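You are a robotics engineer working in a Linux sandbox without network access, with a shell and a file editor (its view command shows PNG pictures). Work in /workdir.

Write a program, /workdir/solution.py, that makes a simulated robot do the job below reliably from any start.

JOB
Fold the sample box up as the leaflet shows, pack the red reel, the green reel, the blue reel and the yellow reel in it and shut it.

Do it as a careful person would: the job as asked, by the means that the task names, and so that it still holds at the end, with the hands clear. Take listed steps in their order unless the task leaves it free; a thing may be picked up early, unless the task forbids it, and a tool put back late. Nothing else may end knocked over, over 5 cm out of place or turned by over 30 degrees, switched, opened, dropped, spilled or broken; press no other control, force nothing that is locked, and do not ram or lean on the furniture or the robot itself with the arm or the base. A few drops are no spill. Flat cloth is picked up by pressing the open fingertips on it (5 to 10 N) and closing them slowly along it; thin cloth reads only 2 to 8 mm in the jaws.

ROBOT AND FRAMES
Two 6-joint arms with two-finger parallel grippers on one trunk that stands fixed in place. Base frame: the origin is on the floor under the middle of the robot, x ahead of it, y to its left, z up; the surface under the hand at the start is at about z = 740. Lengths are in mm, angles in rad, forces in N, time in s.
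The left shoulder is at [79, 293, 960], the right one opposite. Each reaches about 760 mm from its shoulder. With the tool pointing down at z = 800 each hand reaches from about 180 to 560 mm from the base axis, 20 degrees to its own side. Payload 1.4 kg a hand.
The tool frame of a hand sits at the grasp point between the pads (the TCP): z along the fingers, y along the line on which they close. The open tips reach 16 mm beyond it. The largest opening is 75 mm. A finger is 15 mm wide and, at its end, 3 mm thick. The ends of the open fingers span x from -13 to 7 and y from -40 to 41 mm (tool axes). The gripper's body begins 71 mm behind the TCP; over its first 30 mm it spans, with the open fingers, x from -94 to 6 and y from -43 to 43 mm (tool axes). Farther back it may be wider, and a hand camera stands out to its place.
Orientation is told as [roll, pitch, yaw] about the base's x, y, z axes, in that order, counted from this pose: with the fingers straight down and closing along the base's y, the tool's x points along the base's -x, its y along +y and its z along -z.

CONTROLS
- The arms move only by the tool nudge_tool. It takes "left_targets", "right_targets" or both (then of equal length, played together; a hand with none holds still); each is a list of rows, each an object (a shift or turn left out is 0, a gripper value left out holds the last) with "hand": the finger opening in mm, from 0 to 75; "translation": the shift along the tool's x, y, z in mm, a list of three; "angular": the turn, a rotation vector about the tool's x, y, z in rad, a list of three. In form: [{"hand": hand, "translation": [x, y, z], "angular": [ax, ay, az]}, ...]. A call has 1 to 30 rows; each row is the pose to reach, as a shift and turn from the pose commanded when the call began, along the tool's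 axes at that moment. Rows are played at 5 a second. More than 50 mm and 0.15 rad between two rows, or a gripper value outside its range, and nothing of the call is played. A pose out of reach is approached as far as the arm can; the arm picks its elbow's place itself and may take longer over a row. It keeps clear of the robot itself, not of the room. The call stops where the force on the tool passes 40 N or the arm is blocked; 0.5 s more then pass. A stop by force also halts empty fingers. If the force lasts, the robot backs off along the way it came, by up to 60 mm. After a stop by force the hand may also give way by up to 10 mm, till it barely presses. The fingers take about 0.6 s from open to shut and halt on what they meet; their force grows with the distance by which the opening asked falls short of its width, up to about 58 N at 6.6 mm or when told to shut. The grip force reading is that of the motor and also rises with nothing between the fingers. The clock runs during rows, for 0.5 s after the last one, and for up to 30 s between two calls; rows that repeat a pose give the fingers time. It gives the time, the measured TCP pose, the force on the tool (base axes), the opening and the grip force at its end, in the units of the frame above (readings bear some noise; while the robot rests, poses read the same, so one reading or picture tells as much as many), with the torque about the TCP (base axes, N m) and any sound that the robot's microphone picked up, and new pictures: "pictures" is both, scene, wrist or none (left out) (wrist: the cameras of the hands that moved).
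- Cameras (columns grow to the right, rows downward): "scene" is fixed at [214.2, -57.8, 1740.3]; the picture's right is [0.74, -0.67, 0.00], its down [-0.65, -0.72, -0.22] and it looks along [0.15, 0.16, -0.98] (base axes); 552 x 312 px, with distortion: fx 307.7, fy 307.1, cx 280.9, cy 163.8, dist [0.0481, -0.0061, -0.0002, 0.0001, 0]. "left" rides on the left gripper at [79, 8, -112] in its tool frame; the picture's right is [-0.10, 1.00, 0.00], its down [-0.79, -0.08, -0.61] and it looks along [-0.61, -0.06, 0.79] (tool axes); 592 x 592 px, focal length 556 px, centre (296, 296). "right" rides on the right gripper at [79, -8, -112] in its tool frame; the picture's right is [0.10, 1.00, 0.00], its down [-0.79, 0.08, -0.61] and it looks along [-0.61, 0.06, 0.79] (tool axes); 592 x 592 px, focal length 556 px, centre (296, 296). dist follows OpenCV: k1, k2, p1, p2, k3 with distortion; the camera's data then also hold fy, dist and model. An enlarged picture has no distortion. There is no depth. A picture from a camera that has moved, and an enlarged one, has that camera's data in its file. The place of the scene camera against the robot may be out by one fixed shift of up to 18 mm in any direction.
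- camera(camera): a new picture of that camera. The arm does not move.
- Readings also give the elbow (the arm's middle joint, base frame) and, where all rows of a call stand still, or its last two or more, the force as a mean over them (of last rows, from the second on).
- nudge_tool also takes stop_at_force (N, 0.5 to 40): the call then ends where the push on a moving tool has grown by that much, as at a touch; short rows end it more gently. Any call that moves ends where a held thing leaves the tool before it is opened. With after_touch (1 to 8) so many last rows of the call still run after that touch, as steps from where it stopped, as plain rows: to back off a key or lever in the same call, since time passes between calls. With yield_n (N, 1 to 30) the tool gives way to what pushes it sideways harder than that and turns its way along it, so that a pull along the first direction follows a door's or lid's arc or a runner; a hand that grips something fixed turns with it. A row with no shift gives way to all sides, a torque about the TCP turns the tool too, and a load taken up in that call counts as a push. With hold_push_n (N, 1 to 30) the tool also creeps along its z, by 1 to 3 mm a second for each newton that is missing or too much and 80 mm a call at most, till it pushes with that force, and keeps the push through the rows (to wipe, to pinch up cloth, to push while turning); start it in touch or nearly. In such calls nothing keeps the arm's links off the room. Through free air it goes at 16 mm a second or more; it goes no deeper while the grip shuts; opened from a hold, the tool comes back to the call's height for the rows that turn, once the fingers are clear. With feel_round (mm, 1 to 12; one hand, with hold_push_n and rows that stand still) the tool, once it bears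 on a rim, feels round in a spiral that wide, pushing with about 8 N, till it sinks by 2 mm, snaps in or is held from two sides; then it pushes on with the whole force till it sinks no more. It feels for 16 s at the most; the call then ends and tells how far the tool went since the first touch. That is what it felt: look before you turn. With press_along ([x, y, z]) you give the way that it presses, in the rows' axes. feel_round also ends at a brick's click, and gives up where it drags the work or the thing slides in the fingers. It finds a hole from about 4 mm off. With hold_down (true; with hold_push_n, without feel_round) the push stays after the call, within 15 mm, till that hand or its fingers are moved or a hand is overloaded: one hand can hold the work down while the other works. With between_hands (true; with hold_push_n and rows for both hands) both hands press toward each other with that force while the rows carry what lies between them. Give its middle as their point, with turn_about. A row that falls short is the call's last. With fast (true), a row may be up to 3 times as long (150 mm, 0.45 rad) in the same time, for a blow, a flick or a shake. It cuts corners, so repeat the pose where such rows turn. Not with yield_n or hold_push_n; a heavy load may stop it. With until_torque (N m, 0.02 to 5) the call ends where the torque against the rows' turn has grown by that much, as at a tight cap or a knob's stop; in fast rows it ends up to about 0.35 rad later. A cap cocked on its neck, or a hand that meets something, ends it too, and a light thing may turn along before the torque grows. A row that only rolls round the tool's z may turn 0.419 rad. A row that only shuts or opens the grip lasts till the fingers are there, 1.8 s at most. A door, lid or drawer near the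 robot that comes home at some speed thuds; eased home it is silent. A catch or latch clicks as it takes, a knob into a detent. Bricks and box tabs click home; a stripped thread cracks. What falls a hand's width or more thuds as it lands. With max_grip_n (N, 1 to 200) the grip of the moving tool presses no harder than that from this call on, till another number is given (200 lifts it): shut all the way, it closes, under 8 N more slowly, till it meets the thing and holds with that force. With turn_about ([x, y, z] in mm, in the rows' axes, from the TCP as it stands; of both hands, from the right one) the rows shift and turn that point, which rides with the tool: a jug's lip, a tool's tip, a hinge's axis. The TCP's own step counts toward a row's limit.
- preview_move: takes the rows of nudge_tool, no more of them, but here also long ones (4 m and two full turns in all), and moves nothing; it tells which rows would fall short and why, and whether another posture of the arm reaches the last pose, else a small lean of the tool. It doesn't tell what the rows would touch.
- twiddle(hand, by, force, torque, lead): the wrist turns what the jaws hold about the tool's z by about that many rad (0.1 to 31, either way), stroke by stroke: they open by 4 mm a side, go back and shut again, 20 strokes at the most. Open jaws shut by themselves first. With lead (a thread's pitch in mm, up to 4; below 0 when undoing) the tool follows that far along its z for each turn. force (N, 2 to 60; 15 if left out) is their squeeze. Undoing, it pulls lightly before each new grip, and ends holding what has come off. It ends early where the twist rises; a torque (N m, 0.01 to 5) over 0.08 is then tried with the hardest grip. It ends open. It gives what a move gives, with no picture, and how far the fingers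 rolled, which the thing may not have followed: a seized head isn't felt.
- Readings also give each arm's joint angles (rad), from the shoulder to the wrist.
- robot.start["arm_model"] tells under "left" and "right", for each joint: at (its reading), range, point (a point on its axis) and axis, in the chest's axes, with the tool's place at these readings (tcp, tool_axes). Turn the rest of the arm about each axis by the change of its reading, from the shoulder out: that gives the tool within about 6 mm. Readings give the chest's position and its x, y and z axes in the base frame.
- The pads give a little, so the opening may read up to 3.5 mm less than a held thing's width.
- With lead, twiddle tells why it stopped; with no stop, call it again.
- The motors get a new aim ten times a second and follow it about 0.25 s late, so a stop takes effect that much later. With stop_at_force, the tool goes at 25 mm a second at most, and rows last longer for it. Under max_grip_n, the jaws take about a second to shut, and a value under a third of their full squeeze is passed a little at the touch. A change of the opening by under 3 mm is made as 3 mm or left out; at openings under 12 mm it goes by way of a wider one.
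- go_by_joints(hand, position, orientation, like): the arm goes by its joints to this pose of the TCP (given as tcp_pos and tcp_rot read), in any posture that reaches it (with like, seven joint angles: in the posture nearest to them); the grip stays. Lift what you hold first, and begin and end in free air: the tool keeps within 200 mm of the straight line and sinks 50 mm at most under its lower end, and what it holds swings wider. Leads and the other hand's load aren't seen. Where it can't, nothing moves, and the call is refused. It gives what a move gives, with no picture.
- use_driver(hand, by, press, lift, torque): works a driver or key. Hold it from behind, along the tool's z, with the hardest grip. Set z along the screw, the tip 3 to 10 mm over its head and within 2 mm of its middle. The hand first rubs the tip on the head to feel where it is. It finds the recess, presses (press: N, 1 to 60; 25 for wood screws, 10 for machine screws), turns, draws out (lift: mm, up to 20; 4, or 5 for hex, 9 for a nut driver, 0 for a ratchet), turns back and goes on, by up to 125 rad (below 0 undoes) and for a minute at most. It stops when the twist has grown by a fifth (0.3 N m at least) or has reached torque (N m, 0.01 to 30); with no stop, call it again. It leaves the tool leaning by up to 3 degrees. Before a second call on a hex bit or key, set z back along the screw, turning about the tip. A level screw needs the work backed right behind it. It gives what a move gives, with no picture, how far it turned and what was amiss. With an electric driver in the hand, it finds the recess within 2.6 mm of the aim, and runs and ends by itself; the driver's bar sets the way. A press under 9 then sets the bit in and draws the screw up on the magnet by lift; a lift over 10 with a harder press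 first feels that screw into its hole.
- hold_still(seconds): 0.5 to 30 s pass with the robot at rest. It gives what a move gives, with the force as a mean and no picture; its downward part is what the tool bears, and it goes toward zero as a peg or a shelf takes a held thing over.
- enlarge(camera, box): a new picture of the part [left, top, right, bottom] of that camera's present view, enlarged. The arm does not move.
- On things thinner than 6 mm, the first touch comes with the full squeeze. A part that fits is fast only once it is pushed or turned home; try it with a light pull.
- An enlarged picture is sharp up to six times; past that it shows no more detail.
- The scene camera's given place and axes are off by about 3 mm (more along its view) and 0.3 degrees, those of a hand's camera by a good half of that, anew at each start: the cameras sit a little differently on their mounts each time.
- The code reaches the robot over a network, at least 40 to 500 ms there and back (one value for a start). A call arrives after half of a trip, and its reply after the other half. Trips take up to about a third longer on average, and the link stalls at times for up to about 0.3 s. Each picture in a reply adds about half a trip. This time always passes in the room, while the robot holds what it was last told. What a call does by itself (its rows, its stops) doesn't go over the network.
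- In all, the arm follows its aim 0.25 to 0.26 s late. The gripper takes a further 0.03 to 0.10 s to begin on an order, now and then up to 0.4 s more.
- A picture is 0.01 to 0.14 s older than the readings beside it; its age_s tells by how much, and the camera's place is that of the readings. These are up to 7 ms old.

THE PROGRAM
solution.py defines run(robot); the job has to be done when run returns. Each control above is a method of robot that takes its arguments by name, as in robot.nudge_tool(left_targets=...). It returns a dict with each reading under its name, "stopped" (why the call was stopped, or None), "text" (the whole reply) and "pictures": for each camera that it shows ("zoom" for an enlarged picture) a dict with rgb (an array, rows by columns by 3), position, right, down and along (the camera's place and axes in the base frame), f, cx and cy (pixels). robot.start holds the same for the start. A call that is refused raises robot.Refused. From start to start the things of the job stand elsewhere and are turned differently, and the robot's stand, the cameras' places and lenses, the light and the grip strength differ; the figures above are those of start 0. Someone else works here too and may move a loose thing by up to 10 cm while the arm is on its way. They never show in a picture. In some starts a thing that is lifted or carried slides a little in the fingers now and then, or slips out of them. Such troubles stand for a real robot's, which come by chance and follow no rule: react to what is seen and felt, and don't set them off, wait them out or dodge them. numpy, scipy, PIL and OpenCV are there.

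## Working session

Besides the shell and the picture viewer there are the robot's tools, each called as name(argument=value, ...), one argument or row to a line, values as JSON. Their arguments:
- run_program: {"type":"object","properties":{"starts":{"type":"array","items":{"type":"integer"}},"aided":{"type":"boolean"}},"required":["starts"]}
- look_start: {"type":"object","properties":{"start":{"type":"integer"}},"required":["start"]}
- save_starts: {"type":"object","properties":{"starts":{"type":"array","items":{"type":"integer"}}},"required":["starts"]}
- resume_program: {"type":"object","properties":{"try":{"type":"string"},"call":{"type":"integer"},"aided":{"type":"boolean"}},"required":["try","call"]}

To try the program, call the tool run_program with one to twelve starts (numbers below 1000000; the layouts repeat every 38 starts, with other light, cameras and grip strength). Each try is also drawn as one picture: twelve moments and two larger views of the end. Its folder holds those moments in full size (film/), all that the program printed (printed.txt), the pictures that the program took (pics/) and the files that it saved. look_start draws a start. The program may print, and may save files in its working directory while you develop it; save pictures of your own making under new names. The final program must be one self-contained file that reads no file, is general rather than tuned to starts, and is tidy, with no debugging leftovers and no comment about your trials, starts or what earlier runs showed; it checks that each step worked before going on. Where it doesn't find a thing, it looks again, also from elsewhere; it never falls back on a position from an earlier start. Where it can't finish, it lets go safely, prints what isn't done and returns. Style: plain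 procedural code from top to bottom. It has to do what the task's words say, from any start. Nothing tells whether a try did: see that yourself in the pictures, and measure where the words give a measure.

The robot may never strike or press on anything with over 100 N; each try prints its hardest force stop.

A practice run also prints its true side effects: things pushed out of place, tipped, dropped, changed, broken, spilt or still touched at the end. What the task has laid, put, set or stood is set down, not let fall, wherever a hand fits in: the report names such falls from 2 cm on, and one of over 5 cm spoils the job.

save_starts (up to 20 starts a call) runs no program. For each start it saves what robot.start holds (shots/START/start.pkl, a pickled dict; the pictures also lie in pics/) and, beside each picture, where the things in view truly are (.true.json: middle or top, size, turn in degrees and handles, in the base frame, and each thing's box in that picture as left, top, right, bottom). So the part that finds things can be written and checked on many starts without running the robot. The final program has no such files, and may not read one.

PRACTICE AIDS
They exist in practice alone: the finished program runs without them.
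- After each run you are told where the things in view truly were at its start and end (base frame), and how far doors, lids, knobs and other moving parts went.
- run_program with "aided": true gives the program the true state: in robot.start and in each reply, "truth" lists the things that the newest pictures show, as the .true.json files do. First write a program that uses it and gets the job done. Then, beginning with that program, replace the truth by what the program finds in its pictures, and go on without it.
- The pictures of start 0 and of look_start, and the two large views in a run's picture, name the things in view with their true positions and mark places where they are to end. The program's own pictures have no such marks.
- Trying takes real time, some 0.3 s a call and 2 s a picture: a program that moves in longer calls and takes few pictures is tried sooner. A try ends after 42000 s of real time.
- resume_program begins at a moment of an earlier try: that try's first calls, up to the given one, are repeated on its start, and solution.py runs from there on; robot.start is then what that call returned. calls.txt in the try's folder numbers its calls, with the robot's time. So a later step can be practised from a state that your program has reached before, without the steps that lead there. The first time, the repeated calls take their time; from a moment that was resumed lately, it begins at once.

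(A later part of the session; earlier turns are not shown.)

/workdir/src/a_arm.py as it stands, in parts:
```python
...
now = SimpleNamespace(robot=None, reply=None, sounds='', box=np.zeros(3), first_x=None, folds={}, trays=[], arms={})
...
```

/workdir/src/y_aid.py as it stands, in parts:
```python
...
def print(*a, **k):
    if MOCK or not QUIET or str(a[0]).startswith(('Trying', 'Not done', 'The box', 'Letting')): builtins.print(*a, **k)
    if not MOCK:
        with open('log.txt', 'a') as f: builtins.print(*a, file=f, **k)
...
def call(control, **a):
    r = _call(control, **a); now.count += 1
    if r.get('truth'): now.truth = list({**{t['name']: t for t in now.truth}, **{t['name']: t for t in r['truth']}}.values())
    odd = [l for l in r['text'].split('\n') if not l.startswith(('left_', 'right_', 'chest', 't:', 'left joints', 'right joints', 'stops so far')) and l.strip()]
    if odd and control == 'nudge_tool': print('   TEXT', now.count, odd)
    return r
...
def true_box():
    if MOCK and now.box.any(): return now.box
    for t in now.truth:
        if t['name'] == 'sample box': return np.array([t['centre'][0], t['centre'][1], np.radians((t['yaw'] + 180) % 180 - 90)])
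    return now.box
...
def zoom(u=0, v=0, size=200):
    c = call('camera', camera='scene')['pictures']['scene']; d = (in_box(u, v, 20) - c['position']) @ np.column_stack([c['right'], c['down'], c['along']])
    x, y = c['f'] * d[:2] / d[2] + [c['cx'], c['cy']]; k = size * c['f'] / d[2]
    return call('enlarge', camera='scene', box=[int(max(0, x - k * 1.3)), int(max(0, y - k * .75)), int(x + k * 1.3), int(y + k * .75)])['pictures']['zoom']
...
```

```bash
cd /workdir; cat > src/e1.py <<'E'
def run(robot):
    now.robot, now.reply = robot, robot.start
    print({k: robot.start[k] for k in ('left_tcp_pos', 'left_tcp_rot', 'left_force', 'left_opening', 'left_grasp_force', 'left_joint angles')})
    for c in 'scene', 'left', 'right':
        call('camera', camera=c)
    for t in now.truth:
        if 'box' in t['name']: print(t['name'], t.get('centre'), t.get('yaw'), t.get('tilt'), t.get('now'))
    now.box = true_box()
    zoom(-40, 0, 130)
E
cat src/a_arm.py src/b_eye.py src/c_*.py src/d_job.py src/y_aid.py src/e1.py > solution.py; python3 -m py_compile solution.py; cat dev/mock.py | head -70
```

```text
import sys,pickle,json,runpy,numpy as np,os
sys.path.insert(0,'/workdir/dev')
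exec(open('/workdir/dev/kin.py').read())
from links import *
HAND=np.load('/workdir/ck/hand.npy')
def near(B,k):
    (a,ra),(b,rb)=B;d=np.linalg.norm(a[k][:,None]-b[k],axis=2)-ra[:,None]-rb;i,j=np.unravel_index(d.argmin(),d.shape);H=np.r_[HAND,HAND[HAND[:,1]==1]]
    return [(int(H[n,0]),*H[n,2:5].round().astype(int).tolist()) for n in(i,j)],a[k][i].round().tolist()
class Refused(Exception):pass
class Mock:
    Refused=Refused
    def __init__(s,n):
        s.start=pickle.load(open(f'/workdir/shots/{n}/start.pkl','rb'));s.r=dict(s.start);s.m={h:make_model(s.start,h) for h in('left','right')}
        s.truth=json.load(open(f'/workdir/shots/{n}/pics/000_scene.true.json'))['things'];s.start['truth']=s.truth;s.n=0
        s.pose={h:(np.array(s.r[h+'_tcp_pos']),rpy(s.r[h+'_tcp_rot'])) for h in s.m}
        s.q={h:ik(s.m[h],*s.pose[h],np.array(s.r[h+'_joint angles'])[JOINTS])[0] for h in s.m}
    def out(s,pics=()):
        s.n+=1;r=dict(s.r,truth=s.truth,stopped=None,text='',pictures={k:s.start['pictures'].get(k,s.start['pictures']['scene']) for k in pics})
        for h in s.m:
            q=np.zeros(7);q[JOINTS]=s.q[h];r[h+'_joint angles']=q.tolist();r[h+'_tcp_pos']=s.pose[h][0].tolist();r[h+'_tcp_rot']=to_rpy(s.pose[h][1]).tolist()
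        s.r=r;return r
    def nudge_tool(s,**a):
        hs=[h for h in s.m if h+'_targets' in a];T={h:[(s.q[h],*s.pose[h],s.r[h+'_opening'])] if h not in hs else [] for h in s.m}
        for h in hs:
            rows=a[h+'_targets'];assert 1<=len(rows)<=30;p0,R=s.pose[h];last=s.pose[h];bad=set();gap=99;where=[]
            for w in rows:
                p=p0+R@w.get('translation',[0,0,0]);Rn=R@Rot.from_rotvec(w.get('angular',[0,0,0])).as_matrix()
                assert np.linalg.norm(p-last[0])<=50 and np.linalg.norm(rotvec(last[1].T@Rn))<=.15,'long row';last=p,Rn
                s.q[h],e,mg=ik(s.m[h],p,Rn,s.q[h])
                if e>1 or mg.min()<0:bad.add(f'limit j{mg.argmin()}' if mg.min()<0 else 'reach')
                o=w.get('hand',s.r[h+'_opening']);assert 0<=w.get('hand',0)<=75;o=69 if o==0 and s.r[h+'_opening']>=66 and p[2]<765 else max(o,2.5);s.r[h+'_opening']=o
                T[h].append((s.q[h],p,Rn,o));c=o/2+3.5;V=np.array([[7,c,16],[-8,c,16],[7,c+23,-60],[-80,c+23,-60],[-94,max(c+23,43),-75],[7,72,-100],[86,45,-108],[100,20,-125],[7,20,-100]])
                V=np.r_[V,V*[1,-1,1]]@Rn.T+p;t=np.linspace(0,1,12)[:,None,None];n=len(V)//2
                P=np.concatenate([(V[[i,i+n]]*t+V[[j,j+n]]*(1-t)).reshape(-1,3) for i,j in[(0,2),(1,3),(3,4),(2,5),(6,7),(6,8)]])
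                z=P[(P[:,2]>775)&(P[:,2]<856),0]
                if len(z) and z.min()<166:gap,where=min((gap,where),(z.min()-164,p.round().tolist()));bad.add('platform')
            if bad:print('   MOCK',s.n,h,bad,round(gap),where or p.round())
            s.pose[h]=last
        B=[]
        for h,t in T.items():
            t=t*(len(rows)//len(t));fs=[link_frames(s.m[h]['pt'],s.m[h]['ax'],s.m[h]['at'],*r[:3]) for r in t]
            B.append(balls(HAND,(np.array([[f[0] for f in g] for g in fs]),np.array([[f[1] for f in g] for g in fs])),np.array([r[3] for r in t]),h))
        g=gaps(*B)
        if g.min()<float(os.environ.get('GAP',10)):print('   ARMS',s.n,round(g.min()),[T[h][min(g.argmin(),len(T[h])-1)][1].round().tolist() for h in T],near(B,g.argmin()))
        k=a.get('pictures');return s.out({'wrist':hs,'both':hs+['scene'],'scene':['scene']}.get(k,()))
    def go_by_joints(s,hand,position,orientation,like=None):
        s.pose[hand]=np.array(position),rpy(orientation);s.q[hand]=ik(s.m[hand],*s.pose[hand],s.q[hand],200)[0];return s.out()
    def adopt(s,now):
        s.r=dict(now.reply);s.truth=now.truth
        for h,a in now.arms.items():
            s.pose[h]=a.sent;s.q[h]=a.aim.copy();s.m[h]=dict(at=a.zero,lim=a.limits,pt=a.points,ax=a.axes,p=a.tcp,R=a.tool)
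    def camera(s,camera):return s.out([camera])
    def enlarge(s,camera,box):return s.out(['zoom'])
    def hold_still(s,seconds):return s.out()
    def preview_move(s,**a):return s.out()
os.makedirs('/tmp/mock',exist_ok=True);os.chdir('/tmp/mock')
g=runpy.run_path('/workdir/solution.py');G=g['run'].__globals__
for k in():
    if k in G:G[k]=lambda *a,**k:None
m=Mock(int(sys.argv[1]));g['run'](m);print('mock ok',m.n,'calls')
```

resume_program(
  try="150_start28",
  call=341,
  aided=true,
)

```text
start 28: the program ran to its end; ended at 937 s after 5 calls; force stops 0; side effects: sample box front is still touched; sample box inner is still touched; picture: runs/151_start28/film.png
truly, at the start (base frame, mm): sample box middle [353.0, 31.0, 741.0], turned -107.0 degrees; reel middle [428.0, 377.0, 754.0], turned 148.0 degrees; sample box inside top [355.0, 30.0, 743.0], turned -107.0 degrees; reel middle [380.0, 301.0, 754.0], turned 148.0 degrees; reel middle [423.0, -252.0, 754.0], turned -77.0 degrees; sample box right side middle [323.0, -71.0, 741.0], turned to -0.0 degrees (shut 90.0, open 0.0); sample box right back ear middle [414.0, -98.0, 741.0], turned to 0.0 degrees (shut 90.0, open 0.0); sample box right front ear middle [229.0, -43.0, 741.0], turned to -0.0 degrees (shut 90.0, open 0.0); sample box back wall middle [445.0, 3.0, 741.0], turned to -0.0 degrees (shut 90.0, open 0.0); sample box front wall middle [261.0, 58.0, 741.0], turned to -0.0 degrees (shut 90.0, open 0.0); sample box wall top middle [235.0, 66.0, 741.0], turned to -0.0 degrees (shut 90.0, open 0.0); sample box inner wall middle [209.0, 74.0, 741.0], turned to 0.0 degrees (shut 90.0, open 0.0); sample box right lid wing middle [507.0, -115.0, 741.0], turned to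 0.0 degrees (shut 90.0, open 0.0); sample box left front ear middle [290.0, 160.0, 741.0], turned to -0.0 degrees (shut 90.0, open 0.0); second sample tray middle [379.0, -262.0, 746.0], turned -77.0 degrees; sample box left side middle [383.0, 132.0, 741.0], turned to -0.0 degrees (shut 90.0, open 0.0)
truly, at the end (base frame, mm): sample box middle [384.0, 3.0, 741.0], turned -89.0 degrees; reel middle [428.0, 377.0, 754.0], turned 148.0 degrees; sample box inside top [385.0, 3.0, 743.0], turned -89.0 degrees; reel middle [380.0, 301.0, 754.0], turned 148.0 degrees; reel middle [335.0, -271.0, 754.0], turned -77.0 degrees; reel middle [423.0, -252.0, 754.0], turned -77.0 degrees; sample box left front ear middle [316.0, 54.0, 766.0], turned to 92.1 degrees (shut 90.0, open 0.0); sample box wall top middle [316.0, 1.0, 790.0], turned to 84.8 degrees (shut 90.0, open 0.0); sample box inner wall middle [327.0, 2.0, 767.0], turned to 77.1 degrees (shut 90.0, open 0.0); sample box front wall middle [312.0, 1.0, 766.0], turned to 90.6 degrees (shut 90.0, open 0.0); sample box left side middle [382.0, 84.0, 766.0], turned to 89.6 degrees (shut 90.0, open 0.0); sample box left back ear middle [449.0, 59.0, 766.0], turned to 93.8 degrees (shut 90.0, open 0.0); sample box right side middle [385.0, -79.0, 766.0], turned to 89.6 degrees (shut 90.0, open 0.0); sample box right back ear middle [451.0, -51.0, 766.0], turned to 93.9 degrees (shut 90.0, open 0.0); sample box back wall middle [479.0, 5.0, 741.0], turned to -0.0 degrees (shut 90.0, open 0.0); second sample tray middle [379.0, -262.0, 746.0], turned -77.0 degrees
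truly, parts that move: sample box right side turns from 90 (shut) to 0 (open) degrees: -0 at the start, -0 to 146.1 on the way, 89.6 at the end; sample box right back ear turns from 90 (shut) to 0 (open) degrees: 0 at the start, -26.9 to 172 on the way, 93.9 at the end; sample box right front ear turns from 90 (shut) to 0 (open) degrees: -0 at the start, -26.9 to 172 on the way, 92.1 at the end; sample box back wall turns from 90 (shut) to 0 (open) degrees: -0 at the start, -1 to 0.2 on the way, -0 at the end; sample box front wall turns from 90 (shut) to 0 (open) degrees: -0 at the start, -0 to 90.7 on the way, 90.6 at the end; sample box wall top turns from 90 (shut) to 0 (open) degrees: -0 at the start, -0 to 97.5 on the way, 84.8 at the end; sample box inner wall turns from 90 (shut) to 0 (open) degrees: 0 at the start, 0 to 77.1 on the way, 77.1 at the end; sample box right lid wing turns from 90 (shut) to 0 (open) degrees: 0 at the start, 0 to 0 on the way, 0 at the end
{'left_tcp_pos': [320.6, 49.4, 778.0], 'left_tcp_rot': [-0.127, -0.525, -1.527], 'left_force': [2.8, 1.7, 7.8], 'left_opening': 20.6, 'left_grasp_force': 14.6, 'left_joint angles': [0.632, 0.508, 0.0, 2.077, 0.314, 1.084, -0.867]}
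sample box [384.0, 3.0, 741.0] -89.0 0 None
sample box inside None -89.0 None None
sample box left front ear [316.0, 54.0, 766.0] None None 92.1
sample box wall top [316.0, 1.0, 790.0] None None 84.9
sample box inner wall [327.0, 2.0, 767.0] None None 76.9
sample box front wall [312.0, 1.0, 766.0] None None 90.6
sample box left side [382.0, 84.0, 766.0] None None 89.6
sample box left back ear [449.0, 59.0, 766.0] None None 93.8
sample box right side [385.0, -79.0, 766.0] None None 89.6
sample box right back ear [451.0, -51.0, 766.0] None None 93.9
sample box back wall [479.0, 5.0, 741.0] None None -0.0
sample box lid [570.0, 6.0, 742.0] None None -0.0
```

```bash
cd /workdir; ls runs | tail -3; ls runs/151_start28/pics | tail; for r in 145_start18 145_start19 145_start49 145_start55 149_start23 149_start99; do echo $r; grep -A6 "roll_front" runs/$r/log.txt | cut -c1-200; done
```

```text
150_start30
150_start31
151_start28
392_scene.json
392_scene.png
393_left.json
393_left.png
394_right.json
394_right.png
395_scene.json
395_scene.png
396_zoom.json
396_zoom.png
145_start18
    roll_front #320 r e[0,-1,-3] F[-3,0,5] o15.4 g0 | 382,4,741 y0 t0 front=86 inner=28 lfe=90 ls=90 rfe=89 rs=90 top=91
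    turn_inner_down #333 l e[6,-2,3] F[2,1,8] o20.8 g16 | 384,3,741 y1 t0 front=90 inner=68
   TEXT 335 ['heard: click, click']
    set_tabs #337 | 383,2,742 y2 t0 inner=99 top=80
  see #341 l 389,-1,1 err 6.5,-3.2,-1.1  2
== 6 fold the tuck up #344
  see #348 l 389,-1,1 err 5.9,-3.5,-1.1  2
145_start19
    roll_front #352 r e[-1,-1,-3] F[-3,1,4] o15.1 g0 | 398,-7,741 y0 t0 front=89 inner=37 ls=92 rs=88 top=76
   TEXT 363 ['stopped in row 2 (left hand): the held thing left the tool; the commanded pose is now the measured one']
    turn_inner_down #367 l e[4,-1,1] F[4,1,8] o20.5 g16 | 400,-8,741 y0 t0 front=91 inner=74 lfe=91 ls=89 rfe=91 top=87
   TEXT 370 ['heard: click, click']
    set_tabs #372 | 398,-11,742 y1 t0 inner=98 lfe=90 rfe=90 top=81
  see #376 l 392,-6,2 err -6.0,5.0,1.1  2
== 6 fold the tuck up #379
145_start49
    roll_front #340 r e[-2,1,-2] F[-4,1,5] o15.2 g0 | 381,7,742 y-1 t0 front=89 inner=42 ls=88 rs=88 top=76
   TEXT 350 ['stopped in row 2 (left hand): the held thing left the tool; the commanded pose is now the measured one']
    turn_inner_down #355 l e[2,1,2] F[2,2,8] o21.4 g17 | 380,6,741 y0 t0 inner=70 lfe=92 ls=90 rfe=92 rs=90 top=89
   TEXT 358 ['heard: click, click']
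    set_tabs #360 | 379,3,742 y0 t0 inner=97 lfe=90 rfe=90 top=82
  see #364 l 395,12,2 err 16.0,9.4,1.7  2
== 6 fold the tuck up #367
145_start55
    roll_front #334 r e[-1,0,-2] F[-3,0,5] o14.8 g0 | 393,-5,741 y-1 t0 front=89 inner=36 ls=88 rs=88 top=79
   TEXT 345 ['stopped in row 2 (left hand): the held thing left the tool; the commanded pose is now the measured one']
    turn_inner_down #349 l e[5,-2,-1] F[3,0,7] o20.4 g12 | 397,-6,741 y1 t0 front=90 inner=81 lfe=91 rfe=91 top=82
   TEXT 352 ['heard: click, click']
    set_tabs #354 | 394,-10,742 y1 t0 inner=98 top=81
  see #358 l 397,-2,3 err 3.1,8.3,1.9  2
== 6 fold the tuck up #361
149_start23
    roll_front #344 r e[-1,-1,-2] F[-4,-1,5] o14.6 g0 | 388,-49,741 y0 t0 front=86 inner=28 lfe=91 ls=91 rfe=89 rs=90 top=91
    turn_inner_down #357 l e[4,-1,6] F[3,1,10] o20.1 g17 | 388,-49,741 y0 t0 front=90 inner=62 top=95
   TEXT 364 ['heard: click, click']
    set_tabs #367 | 390,-54,742 y2 t0 inner=99 top=80
  see #371 l 390,-52,2 err -0.2,2.0,0.2  2
== 6 fold the tuck up #375
  see #379 r 390,-50,2 err 0.2,4.0,0.0  2
149_start99
    roll_front #338 r e[-1,0,-3] F[-3,0,5] o14.6 g0 | 388,-50,741 y-1 t0 front=89 inner=42 ls=92 rs=88 top=74
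   TEXT 349 ['stopped in row 2 (left hand): the held thing left the tool; the commanded pose is now the measured one']
    turn_inner_down #353 l e[7,-2,0] F[4,-2,6] o18.8 g7 | 394,-51,741 y1 t0 inner=87 lfe=91 ls=89 rfe=91 top=79
   TEXT 356 ['heard: click, click']
    set_tabs #359 | 388,-53,742 y1 t0 inner=99 lfe=90
  see #363 l 388,-51,2 err -0.2,2.2,0.8  2
== 6 fold the tuck up #367
```

resume_program(
  try="150_start28",
  call=342,
  aided=true,
)

```text
start 28: the program ran to its end; ended at 939 s after 5 calls; force stops 1, the hardest at 40 N; side effects: sample box front is still touched; sample box inner is still touched; picture: runs/152_start28/film.png
truly, at the start (base frame, mm): sample box middle [353.0, 31.0, 741.0], turned -107.0 degrees; reel middle [428.0, 377.0, 754.0], turned 148.0 degrees; sample box inside top [355.0, 30.0, 743.0], turned -107.0 degrees; reel middle [380.0, 301.0, 754.0], turned 148.0 degrees; reel middle [423.0, -252.0, 754.0], turned -77.0 degrees; sample box right side middle [323.0, -71.0, 741.0], turned to -0.0 degrees (shut 90.0, open 0.0); sample box right back ear middle [414.0, -98.0, 741.0], turned to 0.0 degrees (shut 90.0, open 0.0); sample box right front ear middle [229.0, -43.0, 741.0], turned to -0.0 degrees (shut 90.0, open 0.0); sample box back wall middle [445.0, 3.0, 741.0], turned to -0.0 degrees (shut 90.0, open 0.0); sample box front wall middle [261.0, 58.0, 741.0], turned to -0.0 degrees (shut 90.0, open 0.0); sample box wall top middle [235.0, 66.0, 741.0], turned to -0.0 degrees (shut 90.0, open 0.0); sample box inner wall middle [209.0, 74.0, 741.0], turned to 0.0 degrees (shut 90.0, open 0.0); sample box right lid wing middle [507.0, -115.0, 741.0], turned to 0.0 degrees (shut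 90.0, open 0.0); sample box left front ear middle [290.0, 160.0, 741.0], turned to -0.0 degrees (shut 90.0, open 0.0); second sample tray middle [379.0, -262.0, 746.0], turned -77.0 degrees; sample box left side middle [383.0, 132.0, 741.0], turned to -0.0 degrees (shut 90.0, open 0.0)
truly, at the end (base frame, mm): sample box middle [385.0, 2.0, 742.0], turned -89.0 degrees; reel middle [428.0, 377.0, 754.0], turned 148.0 degrees; sample box inside top [387.0, 2.0, 744.0], turned -89.0 degrees; reel middle [380.0, 301.0, 754.0], turned 148.0 degrees; reel middle [335.0, -271.0, 754.0], turned -77.0 degrees; reel middle [423.0, -252.0, 754.0], turned -77.0 degrees; sample box left front ear middle [316.0, 53.0, 767.0], turned to 90.0 degrees (shut 90.0, open 0.0); sample box wall top middle [318.0, 0.0, 792.0], turned to 68.6 degrees (shut 90.0, open 0.0); sample box inner wall middle [320.0, 0.0, 769.0], turned to 111.4 degrees (shut 90.0, open 0.0); sample box front wall middle [314.0, 0.0, 767.0], turned to 90.5 degrees (shut 90.0, open 0.0); sample box left side middle [384.0, 84.0, 766.0], turned to 89.6 degrees (shut 90.0, open 0.0); sample box left back ear middle [451.0, 58.0, 766.0], turned to 93.8 degrees (shut 90.0, open 0.0); sample box right side middle [387.0, -80.0, 767.0], turned to 89.6 degrees (shut 90.0, open 0.0); sample box right back ear middle [453.0, -51.0, 766.0], turned to 93.8 degrees (shut 90.0, open 0.0); sample box back wall middle [481.0, 4.0, 742.0], turned to 0.4 degrees (shut 90.0, open 0.0); second sample tray middle [379.0, -262.0, 746.0], turned -77.0 degrees
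truly, parts that move: sample box right side turns from 90 (shut) to 0 (open) degrees: -0 at the start, -0 to 89.6 on the way, 89.6 at the end; sample box right back ear turns from 90 (shut) to 0 (open) degrees: 0 at the start, 0 to 93.9 on the way, 93.8 at the end; sample box right front ear turns from 90 (shut) to 0 (open) degrees: -0 at the start, -0 to -0 on the way, -0 at the end; sample box back wall turns from 90 (shut) to 0 (open) degrees: -0 at the start, -0 to 0.4 on the way, 0.4 at the end; sample box front wall turns from 90 (shut) to 0 (open) degrees: -0 at the start, -0 to 90.6 on the way, 90.5 at the end; sample box wall top turns from 90 (shut) to 0 (open) degrees: -0 at the start, -0 to 85.1 on the way, 68.6 at the end; sample box inner wall turns from 90 (shut) to 0 (open) degrees: 0 at the start, 0 to 111.4 on the way, 111.4 at the end; sample box right lid wing turns from 90 (shut) to 0 (open) degrees: 0 at the start, 0 to 0 on the way, 0 at the end
{'left_tcp_pos': [318.0, 48.4, 780.0], 'left_tcp_rot': [-0.126, -0.534, -1.527], 'left_force': [0.0, 0.7, 1.7], 'left_opening': 10.4, 'left_grasp_force': 23.9, 'left_joint angles': [0.635, 0.494, 0.0, 2.089, 0.305, 1.079, -0.864]}
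sample box [385.0, 2.0, 742.0] -89.0 0 None
sample box inside None -89.0 None None
sample box wall top [318.0, 1.0, 792.0] None None 68.6
sample box inner wall [320.0, 1.0, 769.0] None None 111.4
sample box front wall [314.0, 0.0, 767.0] None None 90.5
sample box left side [384.0, 84.0, 766.0] None None 89.6
sample box left back ear [451.0, 58.0, 766.0] None None 93.8
sample box right side [387.0, -80.0, 767.0] None None 89.6
sample box right back ear [453.0, -51.0, 766.0] None None 93.8
sample box back wall [481.0, 4.0, 742.0] None None 0.4
sample box lid [571.0, 6.0, 742.0] None None 0.0
sample box left front ear [316.0, 53.0, 767.0] None None 90.0
```

resume_program(
  try="150_start28",
  call=446,
  aided=true,
)

```text
start 28: the program ran to its end; ended at 1141 s after 5 calls; force stops 1, the hardest at 40 N; side effects: sample box inner is still touched; picture: runs/153_start28/film.png
truly, at the start (base frame, mm): sample box middle [353.0, 31.0, 741.0], turned -107.0 degrees; reel middle [428.0, 377.0, 754.0], turned 148.0 degrees; sample box inside top [355.0, 30.0, 743.0], turned -107.0 degrees; reel middle [380.0, 301.0, 754.0], turned 148.0 degrees; reel middle [423.0, -252.0, 754.0], turned -77.0 degrees; sample box right side middle [323.0, -71.0, 741.0], turned to -0.0 degrees (shut 90.0, open 0.0); sample box right back ear middle [414.0, -98.0, 741.0], turned to 0.0 degrees (shut 90.0, open 0.0); sample box right front ear middle [229.0, -43.0, 741.0], turned to -0.0 degrees (shut 90.0, open 0.0); sample box back wall middle [445.0, 3.0, 741.0], turned to -0.0 degrees (shut 90.0, open 0.0); sample box front wall middle [261.0, 58.0, 741.0], turned to -0.0 degrees (shut 90.0, open 0.0); sample box wall top middle [235.0, 66.0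, 741.0], turned to -0.0 degrees (shut 90.0, open 0.0); sample box inner wall middle [209.0, 74.0, 741.0], turned to 0.0 degrees (shut 90.0, open 0.0); sample box right lid wing middle [507.0, -115.0, 741.0], turned to 0.0 degrees (shut 90.0, open 0.0); sample box left front ear middle [290.0, 160.0, 741.0], turned to -0.0 degrees (shut 90.0, open 0.0); second sample tray middle [379.0, -262.0, 746.0], turned -77.0 degrees; sample box left side middle [383.0, 132.0, 741.0], turned to -0.0 degrees (shut 90.0, open 0.0)
truly, at the end (base frame, mm): sample box middle [396.0, -1.0, 741.0], turned -90.0 degrees; reel middle [428.0, 377.0, 754.0], turned 148.0 degrees; reel middle [380.0, 301.0, 754.0], turned 148.0 degrees; reel middle [335.0, -271.0, 754.0], turned -77.0 degrees; reel middle [423.0, -252.0, 754.0], turned -77.0 degrees; sample box left front ear middle [340.0, 54.0, 765.0], turned to 116.6 degrees (shut 90.0, open 0.0); sample box inner wall middle [327.0, -1.0, 789.0], turned to 76.0 degrees (shut 90.0, open 0.0); sample box wall top middle [302.0, -1.0, 787.0], turned to 45.6 degrees (shut 90.0, open 0.0); sample box front wall middle [312.0, -1.0, 763.0], turned to 61.3 degrees (shut 90.0, open 0.0); sample box left side middle [395.0, 80.0, 766.0], turned to 91.7 degrees (shut 90.0, open 0.0); sample box right front ear middle [343.0, -57.0, 765.0], turned to 121.1 degrees (shut 90.0, open 0.0); sample box left back ear middle [462.0, 53.0, 765.0], turned to 93.6 degrees (shut 90.0, open 0.0); sample box right side middle [396.0, -81.0, 766.0], turned to 92.0 degrees (shut 90.0, open 0.0); sample box right back ear middle [462.0, -54.0, 765.0], turned to 93.6 degrees (shut 90.0, open 0.0); sample box back wall middle [491.0, 0.0, 742.0], turned to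 0.0 degrees (shut 90.0, open 0.0); second sample tray middle [379.0, -262.0, 746.0], turned -77.0 degrees
truly, parts that move: sample box right side turns from 90 (shut) to 0 (open) degrees: -0 at the start, -0 to 92 on the way, 92 at the end; sample box right back ear turns from 90 (shut) to 0 (open) degrees: 0 at the start, 0 to 93.9 on the way, 93.6 at the end; sample box right front ear turns from 90 (shut) to 0 (open) degrees: -0 at the start, -0 to 121.1 on the way, 121.1 at the end; sample box back wall turns from 90 (shut) to 0 (open) degrees: -0 at the start, -0.1 to 1.5 on the way, 0 at the end; sample box front wall turns from 90 (shut) to 0 (open) degrees: -0 at the start, -0 to 90.6 on the way, 61.3 at the end; sample box wall top turns from 90 (shut) to 0 (open) degrees: -0 at the start, -0 to 85.1 on the way, 45.6 at the end; sample box inner wall turns from 90 (shut) to 0 (open) degrees: 0 at the start, 0 to 111.3 on the way, 76 at the end; sample box right lid wing turns from 90 (shut) to 0 (open) degrees: 0 at the start, 0 to 0.1 on the way, 0.1 at the end
{'left_tcp_pos': [340.4, 47.8, 796.2], 'left_tcp_rot': [-0.316, -0.558, -1.419], 'left_force': [-1.2, 4.8, 36.5], 'left_opening': 0.0, 'left_grasp_force': 13.2, 'left_joint angles': [0.548, 0.602, 0.0, 1.845, 0.586, 0.946, -0.927]}
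sample box [396.0, -1.0, 741.0] -90.0 0 None
sample box inner wall [326.0, -1.0, 789.0] None None 75.8
sample box wall top [302.0, -1.0, 787.0] None None 45.8
sample box front wall [312.0, -1.0, 763.0] None None 61.2
sample box left side [395.0, 80.0, 766.0] None None 91.6
sample box left back ear [462.0, 53.0, 765.0] None None 93.6
sample box right side [396.0, -81.0, 766.0] None None 91.9
sample box right back ear [462.0, -54.0, 765.0] None None 93.6
sample box back wall [491.0, 0.0, 742.0] None None 0.0
sample box lid [582.0, 0.0, 742.0] None None -0.0
sample box left lid wing [584.0, 95.0, 742.0] None None 0.2
sample box left front ear [340.0, 54.0, 765.0] None None 116.3
sample box right front ear [343.0, -57.0, 765.0] None None 121.0
```

```bash
cd /workdir; cat src/c_zy_reels.py src/c_zz_lid.py; cat dev/sub.py; cat src/e3.py
```

```text
# ---------------------------------------------------------------- the reels

REEL_WIDTH, REEL_TOP = 54, 23
# Reel: its hue, the hand on its side and its place in the box.
REELS = {'red': (0, 'left', (37, 31)), 'green': (135, 'left', (-15, 31)),
         'blue': (222, 'right', (37, -31)), 'yellow': (46, 'right', (-15, -31))}


def spot_reels(view):
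    """Where a hand's camera sees reels: each is found by its dark hole and named by the hue round that."""
    eye, axes = pose = camera_pose(view)
    middle, steps = eye + axes[:, 2] * (TABLE + REEL_TOP - eye[2]) / axes[2, 2], np.arange(-280, 280, .8)
    grid = np.stack(np.meshgrid(middle[0] + steps, middle[1] + steps, TABLE + REEL_TOP), -1)[:, :, 0]
    pixels = project(view, pose, grid)
    plan = sample(cv2.GaussianBlur(np.float32(view['rgb']), (0, 0), .8), pixels)
    seen, bright = sample(np.float32(past_fingers(view)), pixels) > .99, plan.max(2)
    radius = np.hypot(*np.mgrid[-26:27, -26:27])
    rim = cv2.erode(np.where(seen, bright, 255), np.uint8(np.abs(radius - 11) < .7), borderValue=0)
    holes = cv2.erode(np.uint8(seen), np.uint8(radius < 7), borderValue=0) & (rim > 1.7 * cv2.blur(bright, (5, 5)) + 12)
    found, face = [], (radius > 10) & (radius < 26)
    for column, row in cv2.connectedComponentsWithStats(holes)[3][1:]:
        around, shown = (cv2.getRectSubPix(image, radius.shape, (column, row))[face] for image in (plan, np.float32(seen)))
        hue, saturation, _ = cv2.cvtColor(around[None, shown > .5] / 255, cv2.COLOR_RGB2HSV)[0].T
        for colour, (own, _, _) in REELS.items():
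            like = (saturation > (.32 if colour == 'yellow' else .15)) & (np.abs((hue - own + 180) % 360 - 180) < (13 if own < 90 else 30))
            if like.mean() > .6:
                found.append((saturation @ like, colour, grid[0, 0, :2] + .8 * np.array([column, row])))
    return {colour: spot for _, colour, spot in sorted(found, key=lambda candidate: candidate[0])}


def at_reel(spot, heading, up=0, back=0, jaw=None, push=0):
    """The fingers on both sides of a reel, leaning so that they take up least room, and away from the robot when near it."""
    axes = turn(Y, np.clip((255 - spot[0]) / 120, 0, .15)) @ facing(heading, .35)
    return way([*spot[:2], TABLE + 9 + up], axes, (0, 0, 16 + back), -UP * push, jaw)


def search(hand, *colours):
    """Looks for reels on a hand's side of the table and in the box, and tells where they are."""
    found = {}
    for x, y in (370, 300), (270, 300), (450, 400), (450, 200), (300, 420), (300, 180), (520, 300), (330, 40), (450, 40):
        look_at(hand, [x, SIDE[hand] * y, TABLE], 200)
        found.update(spot_reels(shoot(hand)))
        if found.keys() >= set(colours):
            return [found[colour] for colour in colours]
    raise Trouble(f'the {" or ".join(colours)} reel is not to be seen')


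def approach(hand, spot, attempt):
    """A heading and an opening with which the hand can take a reel; outside the box another heading at each attempt."""
    u, v, _ = ([*spot, TABLE] - in_box(0, 0, 0)) @ turn(UP, now.box[2])
    if max(abs(u), abs(v)) < 70:
        return now.box[2] - SIDE[hand] * np.pi / 2 * (abs(v) > 40), 64
    reach, gaps = spot - now.arms[hand].points[0][:2], {}
    for roll in 0, .7, -.7, 1.2, -1.2, 1.5, -1.5, 1.8, -1.8:
        heading = np.arctan2(reach[1], reach[0]) - SIDE[hand] * roll
        ways = [at_reel(spot, heading, *offset) for offset in ((0, 0), (22, 0), (0, 75), (90, 0))]
        if all(in_reach(hand, w) for w in ways):
            gaps[heading] = min(12, *map(platform_gap, ways))
    if not gaps:
        raise Trouble(f'a reel at {spot.round()} is out of reach')
    best = [heading for heading, gap in gaps.items() if gap > max(gaps.values()) - 3]
    return best[attempt % len(best)], 75


def pick(hand, colour, spot, attempt):
    """Looks at a reel from close by until it is under the fingers and takes it; tells whether it is held."""
    for _ in range(4):
        heading, jaw = approach(hand, spot, attempt)
        move(settle=2, **{hand: travel(hand, at_reel(spot, heading, 0, 75, jaw), 835)})
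        last, spot = spot, spot_reels(shoot(hand)).get(colour)
        if spot is None:
            spot, = search(hand, colour)
        elif np.linalg.norm(spot - last) < 12:
            move(step=15, **{hand: [at_reel(spot, heading, 22), at_reel(spot, heading)]})
            width = grip(hand, at_reel(spot, heading), 25)
            if abs(width - REEL_WIDTH + 1) < 5:
                now.arms[hand].load_from = at_reel(spot, heading)
                move(step=15, **{hand: at_reel(spot, heading, 70)})
                return opening(hand) > REEL_WIDTH - 6
            move(**{hand: [at_reel(spot, heading, jaw=jaw), at_reel(spot, heading, 70)]})
            break
    return False


def put(hand, u, v):
    """Lowers the held reel where there is room, slides it to its place and lets go."""
    heading, start, end = now.box[2], in_box(u - 12, v, 0), in_box(u, v, 0)
    move(**{hand: travel(hand, at_reel(start, heading, 65), 835)})
    move(step=8, **{hand: [at_reel(start, heading, 1), at_reel(end, heading, 0), at_reel(end, heading, -1, push=1)]})
    now.arms[hand].load_from = None
    jaw = now.arms[hand].goal['jaw'] = opening(hand) + 7
    move(step=12, **{hand: [dict(at_reel(end, heading, jaw=jaw), rows=3), at_reel(end, heading, 70)]})


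def pack(colour):
    """Carries a reel to its place in the box, again if need be, till it is seen there."""
    _, hand, place = REELS[colour]
    for attempt in range(6):
        seen = [spots[colour] for spots in map(spot_reels, get_ready(hand, (345, 371, 385), OVERVIEW)) if colour in spots]
        spot = (seen or search(hand, colour))[-1]
        if np.linalg.norm(spot - in_box(*place, 0)[:2]) < 11:
            return park(hand)
        if pick(hand, colour, spot, attempt):
            put(hand, *place)
    raise Trouble(f'the {colour} reel is not in its place')


# ---------------------------------------------------------------- the lid

LID_LOOK = (20, 48, 220, -1.15, .4)
AJAR = {'back': 87, 'lid': 75}                               # hides whatever the lid may hide once it has been brought over


def break_back():
    """Takes the lid by a wing and stands it up once, while the other hand holds the box down."""
    def wing(back, jaw=0, h=26):
        R, shift = panel_pose('left wing', {**now.folds, 'back': back})
        return way(in_box(*(R @ [175, 76.9 + h, 0] + shift)), with_box(facing(0, np.interp(back, [0, 85], [.2, 1.1]))), (-2, 0, 4), jaw=jaw)

    start = now.folds['back']
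    park('left')
    hold_down('right', -10, -24, 20, 24, .7)
    move(left=travel('left', wing(start, 40, 66), 815))
    move(step=12, left=wing(start, 40))
    grip('left', wing(start), 8)
    now.folds['back'] = 36
    work('left', [wing(angle) for angle in np.arange(start + 4, 89, 4)], 'right', 5)
    ease_off('left', [wing(angle) for angle in np.arange(84, 38, -4)], 'right')
    move(left=[wing(38, 30), wing(38, 30, 85)])
    lift_off('right')
    park('right')


def raise_lid():
    """Creases the back wall till the lid is seen to stand up from the table."""
    now.folds['lid'] = 0
    for _ in range(3):
        if now.folds.setdefault('back', 0) <= 22:
            get_ready('left', (345, 358, 364), OVERVIEW)
            break_back()
        survey('left', LID_LOOK, 'back')
        if now.folds['back'] > 22:
            return park('left')
    raise Trouble('the lid does not stay up')


def behind_lid(back, lid, clear=0, up=0):
    """The left hand's far pad behind the lid's far end."""
    R, shift = panel_pose('lid', {'back': back, 'lid': lid})
    angle = back + lid
    down = R @ [-20, 0, 0] if angle > 90 else np.array([0, 0, -np.interp(angle, [45, 80], [14, 20])])
    axes = with_box(facing(np.interp(angle, [30, 60], [-1.45, -np.pi / 2]), np.interp(angle, [30, 80], [.95, .65])))
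    return way(in_box(*(R @ [250.7, 30, -CARD / 2] + shift + down + [clear, 0, up])), axes, (4, 31, 16), jaw=62)


def over_corner(lid, tuck, inside=38, along=27, up=0):
    """The left hand's far fingertip on the lid, so far inside its end, and the near one so far along the tuck."""
    folds = {'back': 90, 'lid': lid, 'tuck': tuck}
    far, near = (R @ [250.7 + offset, 18, -CARD / 2] + shift
                 for offset, (R, shift) in ((-inside, panel_pose('lid', folds)), (along, panel_pose('tuck', folds))))
    du, _, dz = far - near - UP * up
    jaw = np.hypot(du, dz)
    return way(in_box(*near) + UP * up, with_box(turn(Y, -np.arctan2(dz, du)) @ facing(-np.pi / 2, .7)), (4, -jaw / 2, 16), jaw=jaw)


def on_lid(lid, up=0):
    """The left hand's far fingertip on the lid, with the near one clear of the front wall."""
    R, shift = panel_pose('lid', {'back': 90, 'lid': lid})
    axes = with_box(turn(Y, .12) @ facing(-np.pi / 2, .65))
    return way(in_box(*(R @ [250.7 - 38, 18, -CARD / 2] + shift + UP * up)), axes, (4, 33, 16), jaw=66)


def stop(u, v=-8, z=36):
    """The right hand's shut fingers beside the box, leaning away from its middle."""
    roll = np.clip(u / 130, -.5, .38) * np.interp(v, [-110, -30], [.6, 1])
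    return way(in_box(u, v, z), with_box(turn(Y, roll) @ facing(np.pi / 2, .75)), (4, np.sign(u) * 3, 16), jaw=0)


def push_lid(ways, most, backed=False):
    """Takes the left hand through waypoints; where the right one backs the box, they follow as far as that one gives way."""
    for w in ways:
        for _ in range(3):
            paths = dict(left=dict(w, push=needed_push('left', most)))
            if backed:
                paths['right'] = dict(stop(73, 10), push=needed_push('right', most))
                paths['left']['at'] = w['at'] - with_box(X) * np.clip(lag('right') @ with_box(X), -8, 0)
            move(**paths)
            if np.linalg.norm(lag('left')) < 4:
                break
        if np.linalg.norm(lag('left')) > 24:
            raise Trouble('the lid has caught on something')


def swing_lid():
    """The left hand brings the lid over, while the right one keeps the box from sliding."""
    back, lid = now.folds['back'], now.folds['lid']
    path = [behind_lid(min(90, angle - lid), max(lid, angle - 90)) for angle in np.arange(back + lid + 3, 155, 3)]
    early = max(0, len(path) - 8)
    grip('right', now.arms['right'].goal, 15)
    if early:
        move(step=12, right=travel('right', stop(-83, z=70), 850) + [stop(-83), stop(-75)])
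    move(step=15, left=travel('left', behind_lid(back, lid, 14, 40), 930) + [behind_lid(back, lid, 14), behind_lid(back, lid)])
    now.folds.update(AJAR)
    push_lid(path[:early], 4)
    move(right=[stop(-80, -12), stop(-83, -60, 45), stop(-80, -110, 70)] if early else travel('right', stop(0, -130, 90), 850))
    push_lid(path[early:], 4)


def tuck_in():
    """The right hand backs the box while the left one turns the tuck in and takes it down behind the inner wall."""
    push = now.arms['left'].goal['push']
    move(left=[dict(over_corner(67, 68, 20, 31, up), push=push, rows=3) for up in (9, 0)])
    move(step=20, right=[stop(90, -110, 70), stop(90, 10, 45)])
    move(step=5, right=[stop(81, 10), stop(73, 10)])
    push_lid([over_corner(66, *pose) for pose in np.linspace((74, 22, 31), (104, 38, 28), 6)], 12, True)
    for tuck in 110, 120, 130:
        push_lid([over_corner(lid, tuck) for lid in range(66, 79, 2)], 12, True)
        if lag('left')[2] > -6:
            break
    else:
        raise Trouble('the tuck does not go in')
    push = UP * min(-3, now.arms['left'].goal['push'][2] - 1)
    move(left=[dict(w, push=push, rows=4) for w in (over_corner(78, 90, up=5), over_corner(80, 72, up=10), on_lid(84))],
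         right=dict(stop(73, 10), rows=4))
    move(right=[stop(88, 10), stop(90, -110, 70)])
    park('right')


def press_lid(start, push):
    """Presses the lid down flush and lets it go slowly."""
    push_lid([on_lid(angle) for angle in [*np.arange(start + 2, 90, 2), 90, 90]], 10)
    move(left=[dict(on_lid(90), push=now.arms['left'].goal['push'] - UP * push, rows=3), dict(on_lid(90), rows=6)])
    move(step=3, left=on_lid(90, 20))
    lift_off('left', 50)


def read_lid(views, creases):
    """Sets the back wall and the lid to the state that fits the pictures best: open if reels show, else held by the tuck."""
    if max(len(spot_reels(view)) for view in views) > 1:
        states = [dict(back=back, lid=lid) for back in range(24, 60, 3) for lid in range(0, 60, 2)]
        names, slack = [name for name in PANELS if hangs_on(name, creases)], [0]
    else:
        states = [dict(back=87, lid=lid) for lid in range(73, 98, 2)]
        names, slack = panels_without(()), [(x, 0, heading) for x in range(-18, 11, 2) for heading in np.radians(range(-2, 3))]
    scores = np.array([support(views, names, state, ('top', 'lid', 'tuck', 'right wing'), slack) for state in states])
    if scores.max() < np.median(scores) + 6:
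        return False
    now.folds.update(states[scores.argmax()])
    return True


def shut_lid():
    """Brings the lid over, tucks it in and presses it down till it is seen to stay shut."""
    place = 364, 371, 379
    for attempt in range(8):
        if now.folds['lid'] < 15:
            get_ready('left', place, OVERVIEW)
        else:
            survey('left', LID_LOOK, 'back', 'lid', read=read_lid)
        park('left')
        angle = now.folds['back'] + now.folds['lid']
        if angle > 176:
            return
        if angle < 150 and not is_at(place):
            shift_box(berth(place), -50)
        elif angle < 166:
            swing_lid()
            tuck_in()
            press_lid(84, 0)
        else:
            move(step=10, left=travel('left', on_lid(angle - 90, 25), 860) + [on_lid(angle - 90)])
            now.folds.update(AJAR)
            press_lid(angle - 90, 2 * attempt)
        park('left')
    raise Trouble('the lid does not stay shut')
def sub(p,*pairs):
    p='/workdir/src/'+p;s=open(p).read()
    for a,b in pairs:
        assert s.count(a)==1,(p,a,s.count(a))
        s=s.replace(a,b)
    open(p,'w').write(s)
_run = run
_la = look_at
def look_at(hand, point, distance, heading=0, lean=0):
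    n = now.count; _la(hand, point, distance, heading, lean)
    R = now.arms[hand].goal['axes']; h = np.arctan2(-R[0, 1], R[1, 1])
    if n == now.count: print('  no look', hand, point, distance, heading, lean)
    elif abs(h - heading) > .1: print('  turned', hand, np.round(point), round(heading, 2), round(h, 2))
_sh = shoot; now.n = {}
def shoot(hand):
    now.n[hand] = now.n.get(hand, 0) + 1; return _sh(hand)
wrap('calibrate', lambda r, least: print('  cal', now.n), lambda least: now.n.clear())
def run(robot):
    if not os.environ.get('BOXES'): return _run(robot)
    set_up(robot); scene()
    for box in eval(os.environ['BOXES']):
        print('BOX', box); now.box = np.array(box, float) * [1, 1, np.pi / 180]; now.folds = {}
        try: lay_out()
        except Trouble as t: print('TROUBLE', t); let_go()
QUIET = False
```

```bash
cd /workdir; grep -h "  see " runs/145_start49/log.txt | cut -c1-110 | sed -n 1,60p; ls runs/145_start49/survey36*.pkl
```

```text
  see #53 l 427,110,10 err 15.2,9.9,1.4  2
  see #65 l 363,59,1 err 16.7,7.8,1.9  2
  see #102 l 361,60,1 err 15.3,8.9,1.8 ls=0(-0) 2
  see #113 l 361,61,1 err 15.1,10.1,1.6 ls=22(21) 2
  see #150 l 362,61,0 err 15.8,9.5,1.5 ls=85(84) 2
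  see #155 r 361,60,0 err 14.7,8.3,1.5 rs=0(0) 2
  see #168 r 362,64,0 err 14.5,9.1,1.4 rs=19(20) 2
  see #205 r 362,65,1 err 14.1,9.5,1.6 rs=82(84) 2
  see #210 l 363,65,1 err 15.1,9.7,1.7 ls=85(84) lfe=2(-10) lbe=0(-10) 2
  see #221 l 352,19,-0 err 16.8,8.3,1.9 ls=85(84) lfe=0(-10) lbe=0(-10) 2
  see #250 l 354,20,-0 err 16.6,8.5,1.8 ls=86(84) lfe=95(94) lbe=94(94) 2
  see #255 r 353,20,-0 err 15.7,8.9,1.8 rs=84(84) rfe=0(-9) rbe=0(-9) 2
  see #284 r 354,19,-0 err 16.2,7.9,1.9 rs=84(83) rfe=96(95) rbe=95(95) 2
  see #289 l 353,18,-0 err 15.4,6.8,1.9 ls=83(84) front=1(0) 2
  see #301 l 396,15,0 err 16.0,9.7,1.5 ls=84(84) front=32(32) 2
  see #364 l 395,12,2 err 16.0,9.4,1.7  2
  see #371 l 395,12,2 err 15.6,8.8,1.7  2
  see #383 l 256,36,0 err 16.3,5.3,1.1 tuck=0(0) 2
  see #394 l 254,36,0 err 16.5,5.9,1.1 tuck=23(21) 2
  see #425 l 254,36,1 err 16.2,5.6,1.6 tuck=66(66) 2
  see #430 l 253,36,1 err 15.2,6.0,1.7 lw=2(0) 2
  see #441 l 255,37,1 err 17.1,6.3,1.8 lw=22(22) 2
  see #480 l 256,38,1 err 17.7,6.8,1.7 lw=95(93) 2
  see #485 r 254,37,1 err 16.3,5.6,1.8 rw=0(0) 2
  see #498 r 263,49,-0 err 16.5,6.0,2.0 rw=3(0) 2
  see #511 r 262,55,1 err 15.8,6.3,1.2 rw=20(19) 2
  see #550 r 261,55,1 err 15.1,6.1,1.3 rw=94(93) 2
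  see #555 l 261,54,1 err 14.8,4.6,1.5  2
  see #566 l 361,12,-0 err 16.0,8.8,0.9  2
  see #602 l 363,11,0 err 17.4,7.0,1.2 back=36(37) 2
  see #607 l 361,13,0 err 14.9,8.7,1.5  2
  see #623 l 360,13,1 err 14.3,7.8,1.6  2
  see #628 l 361,13,0 err 14.7,7.8,1.4  2
  see #642 l 360,13,0 err 13.7,8.3,1.1  2
  see #647 r 360,14,1 err 14.4,9.3,1.9  2
  see #667 r 362,14,0 err 15.6,9.5,1.4  2
  see #672 r 360,14,0 err 14.1,9.1,1.3  2
  see #686 r 361,13,1 err 16.3,9.9,1.7  2
  see #691 l 361,11,1 err 16.2,8.4,1.7  2
  see #702 l 372,11,-0 err 17.4,8.0,1.7  2
  see #790 l 381,9,2 err 25.5,5.1,3.3 back=87(87) lid=95(92) 2
runs/145_start49/survey364.pkl
```

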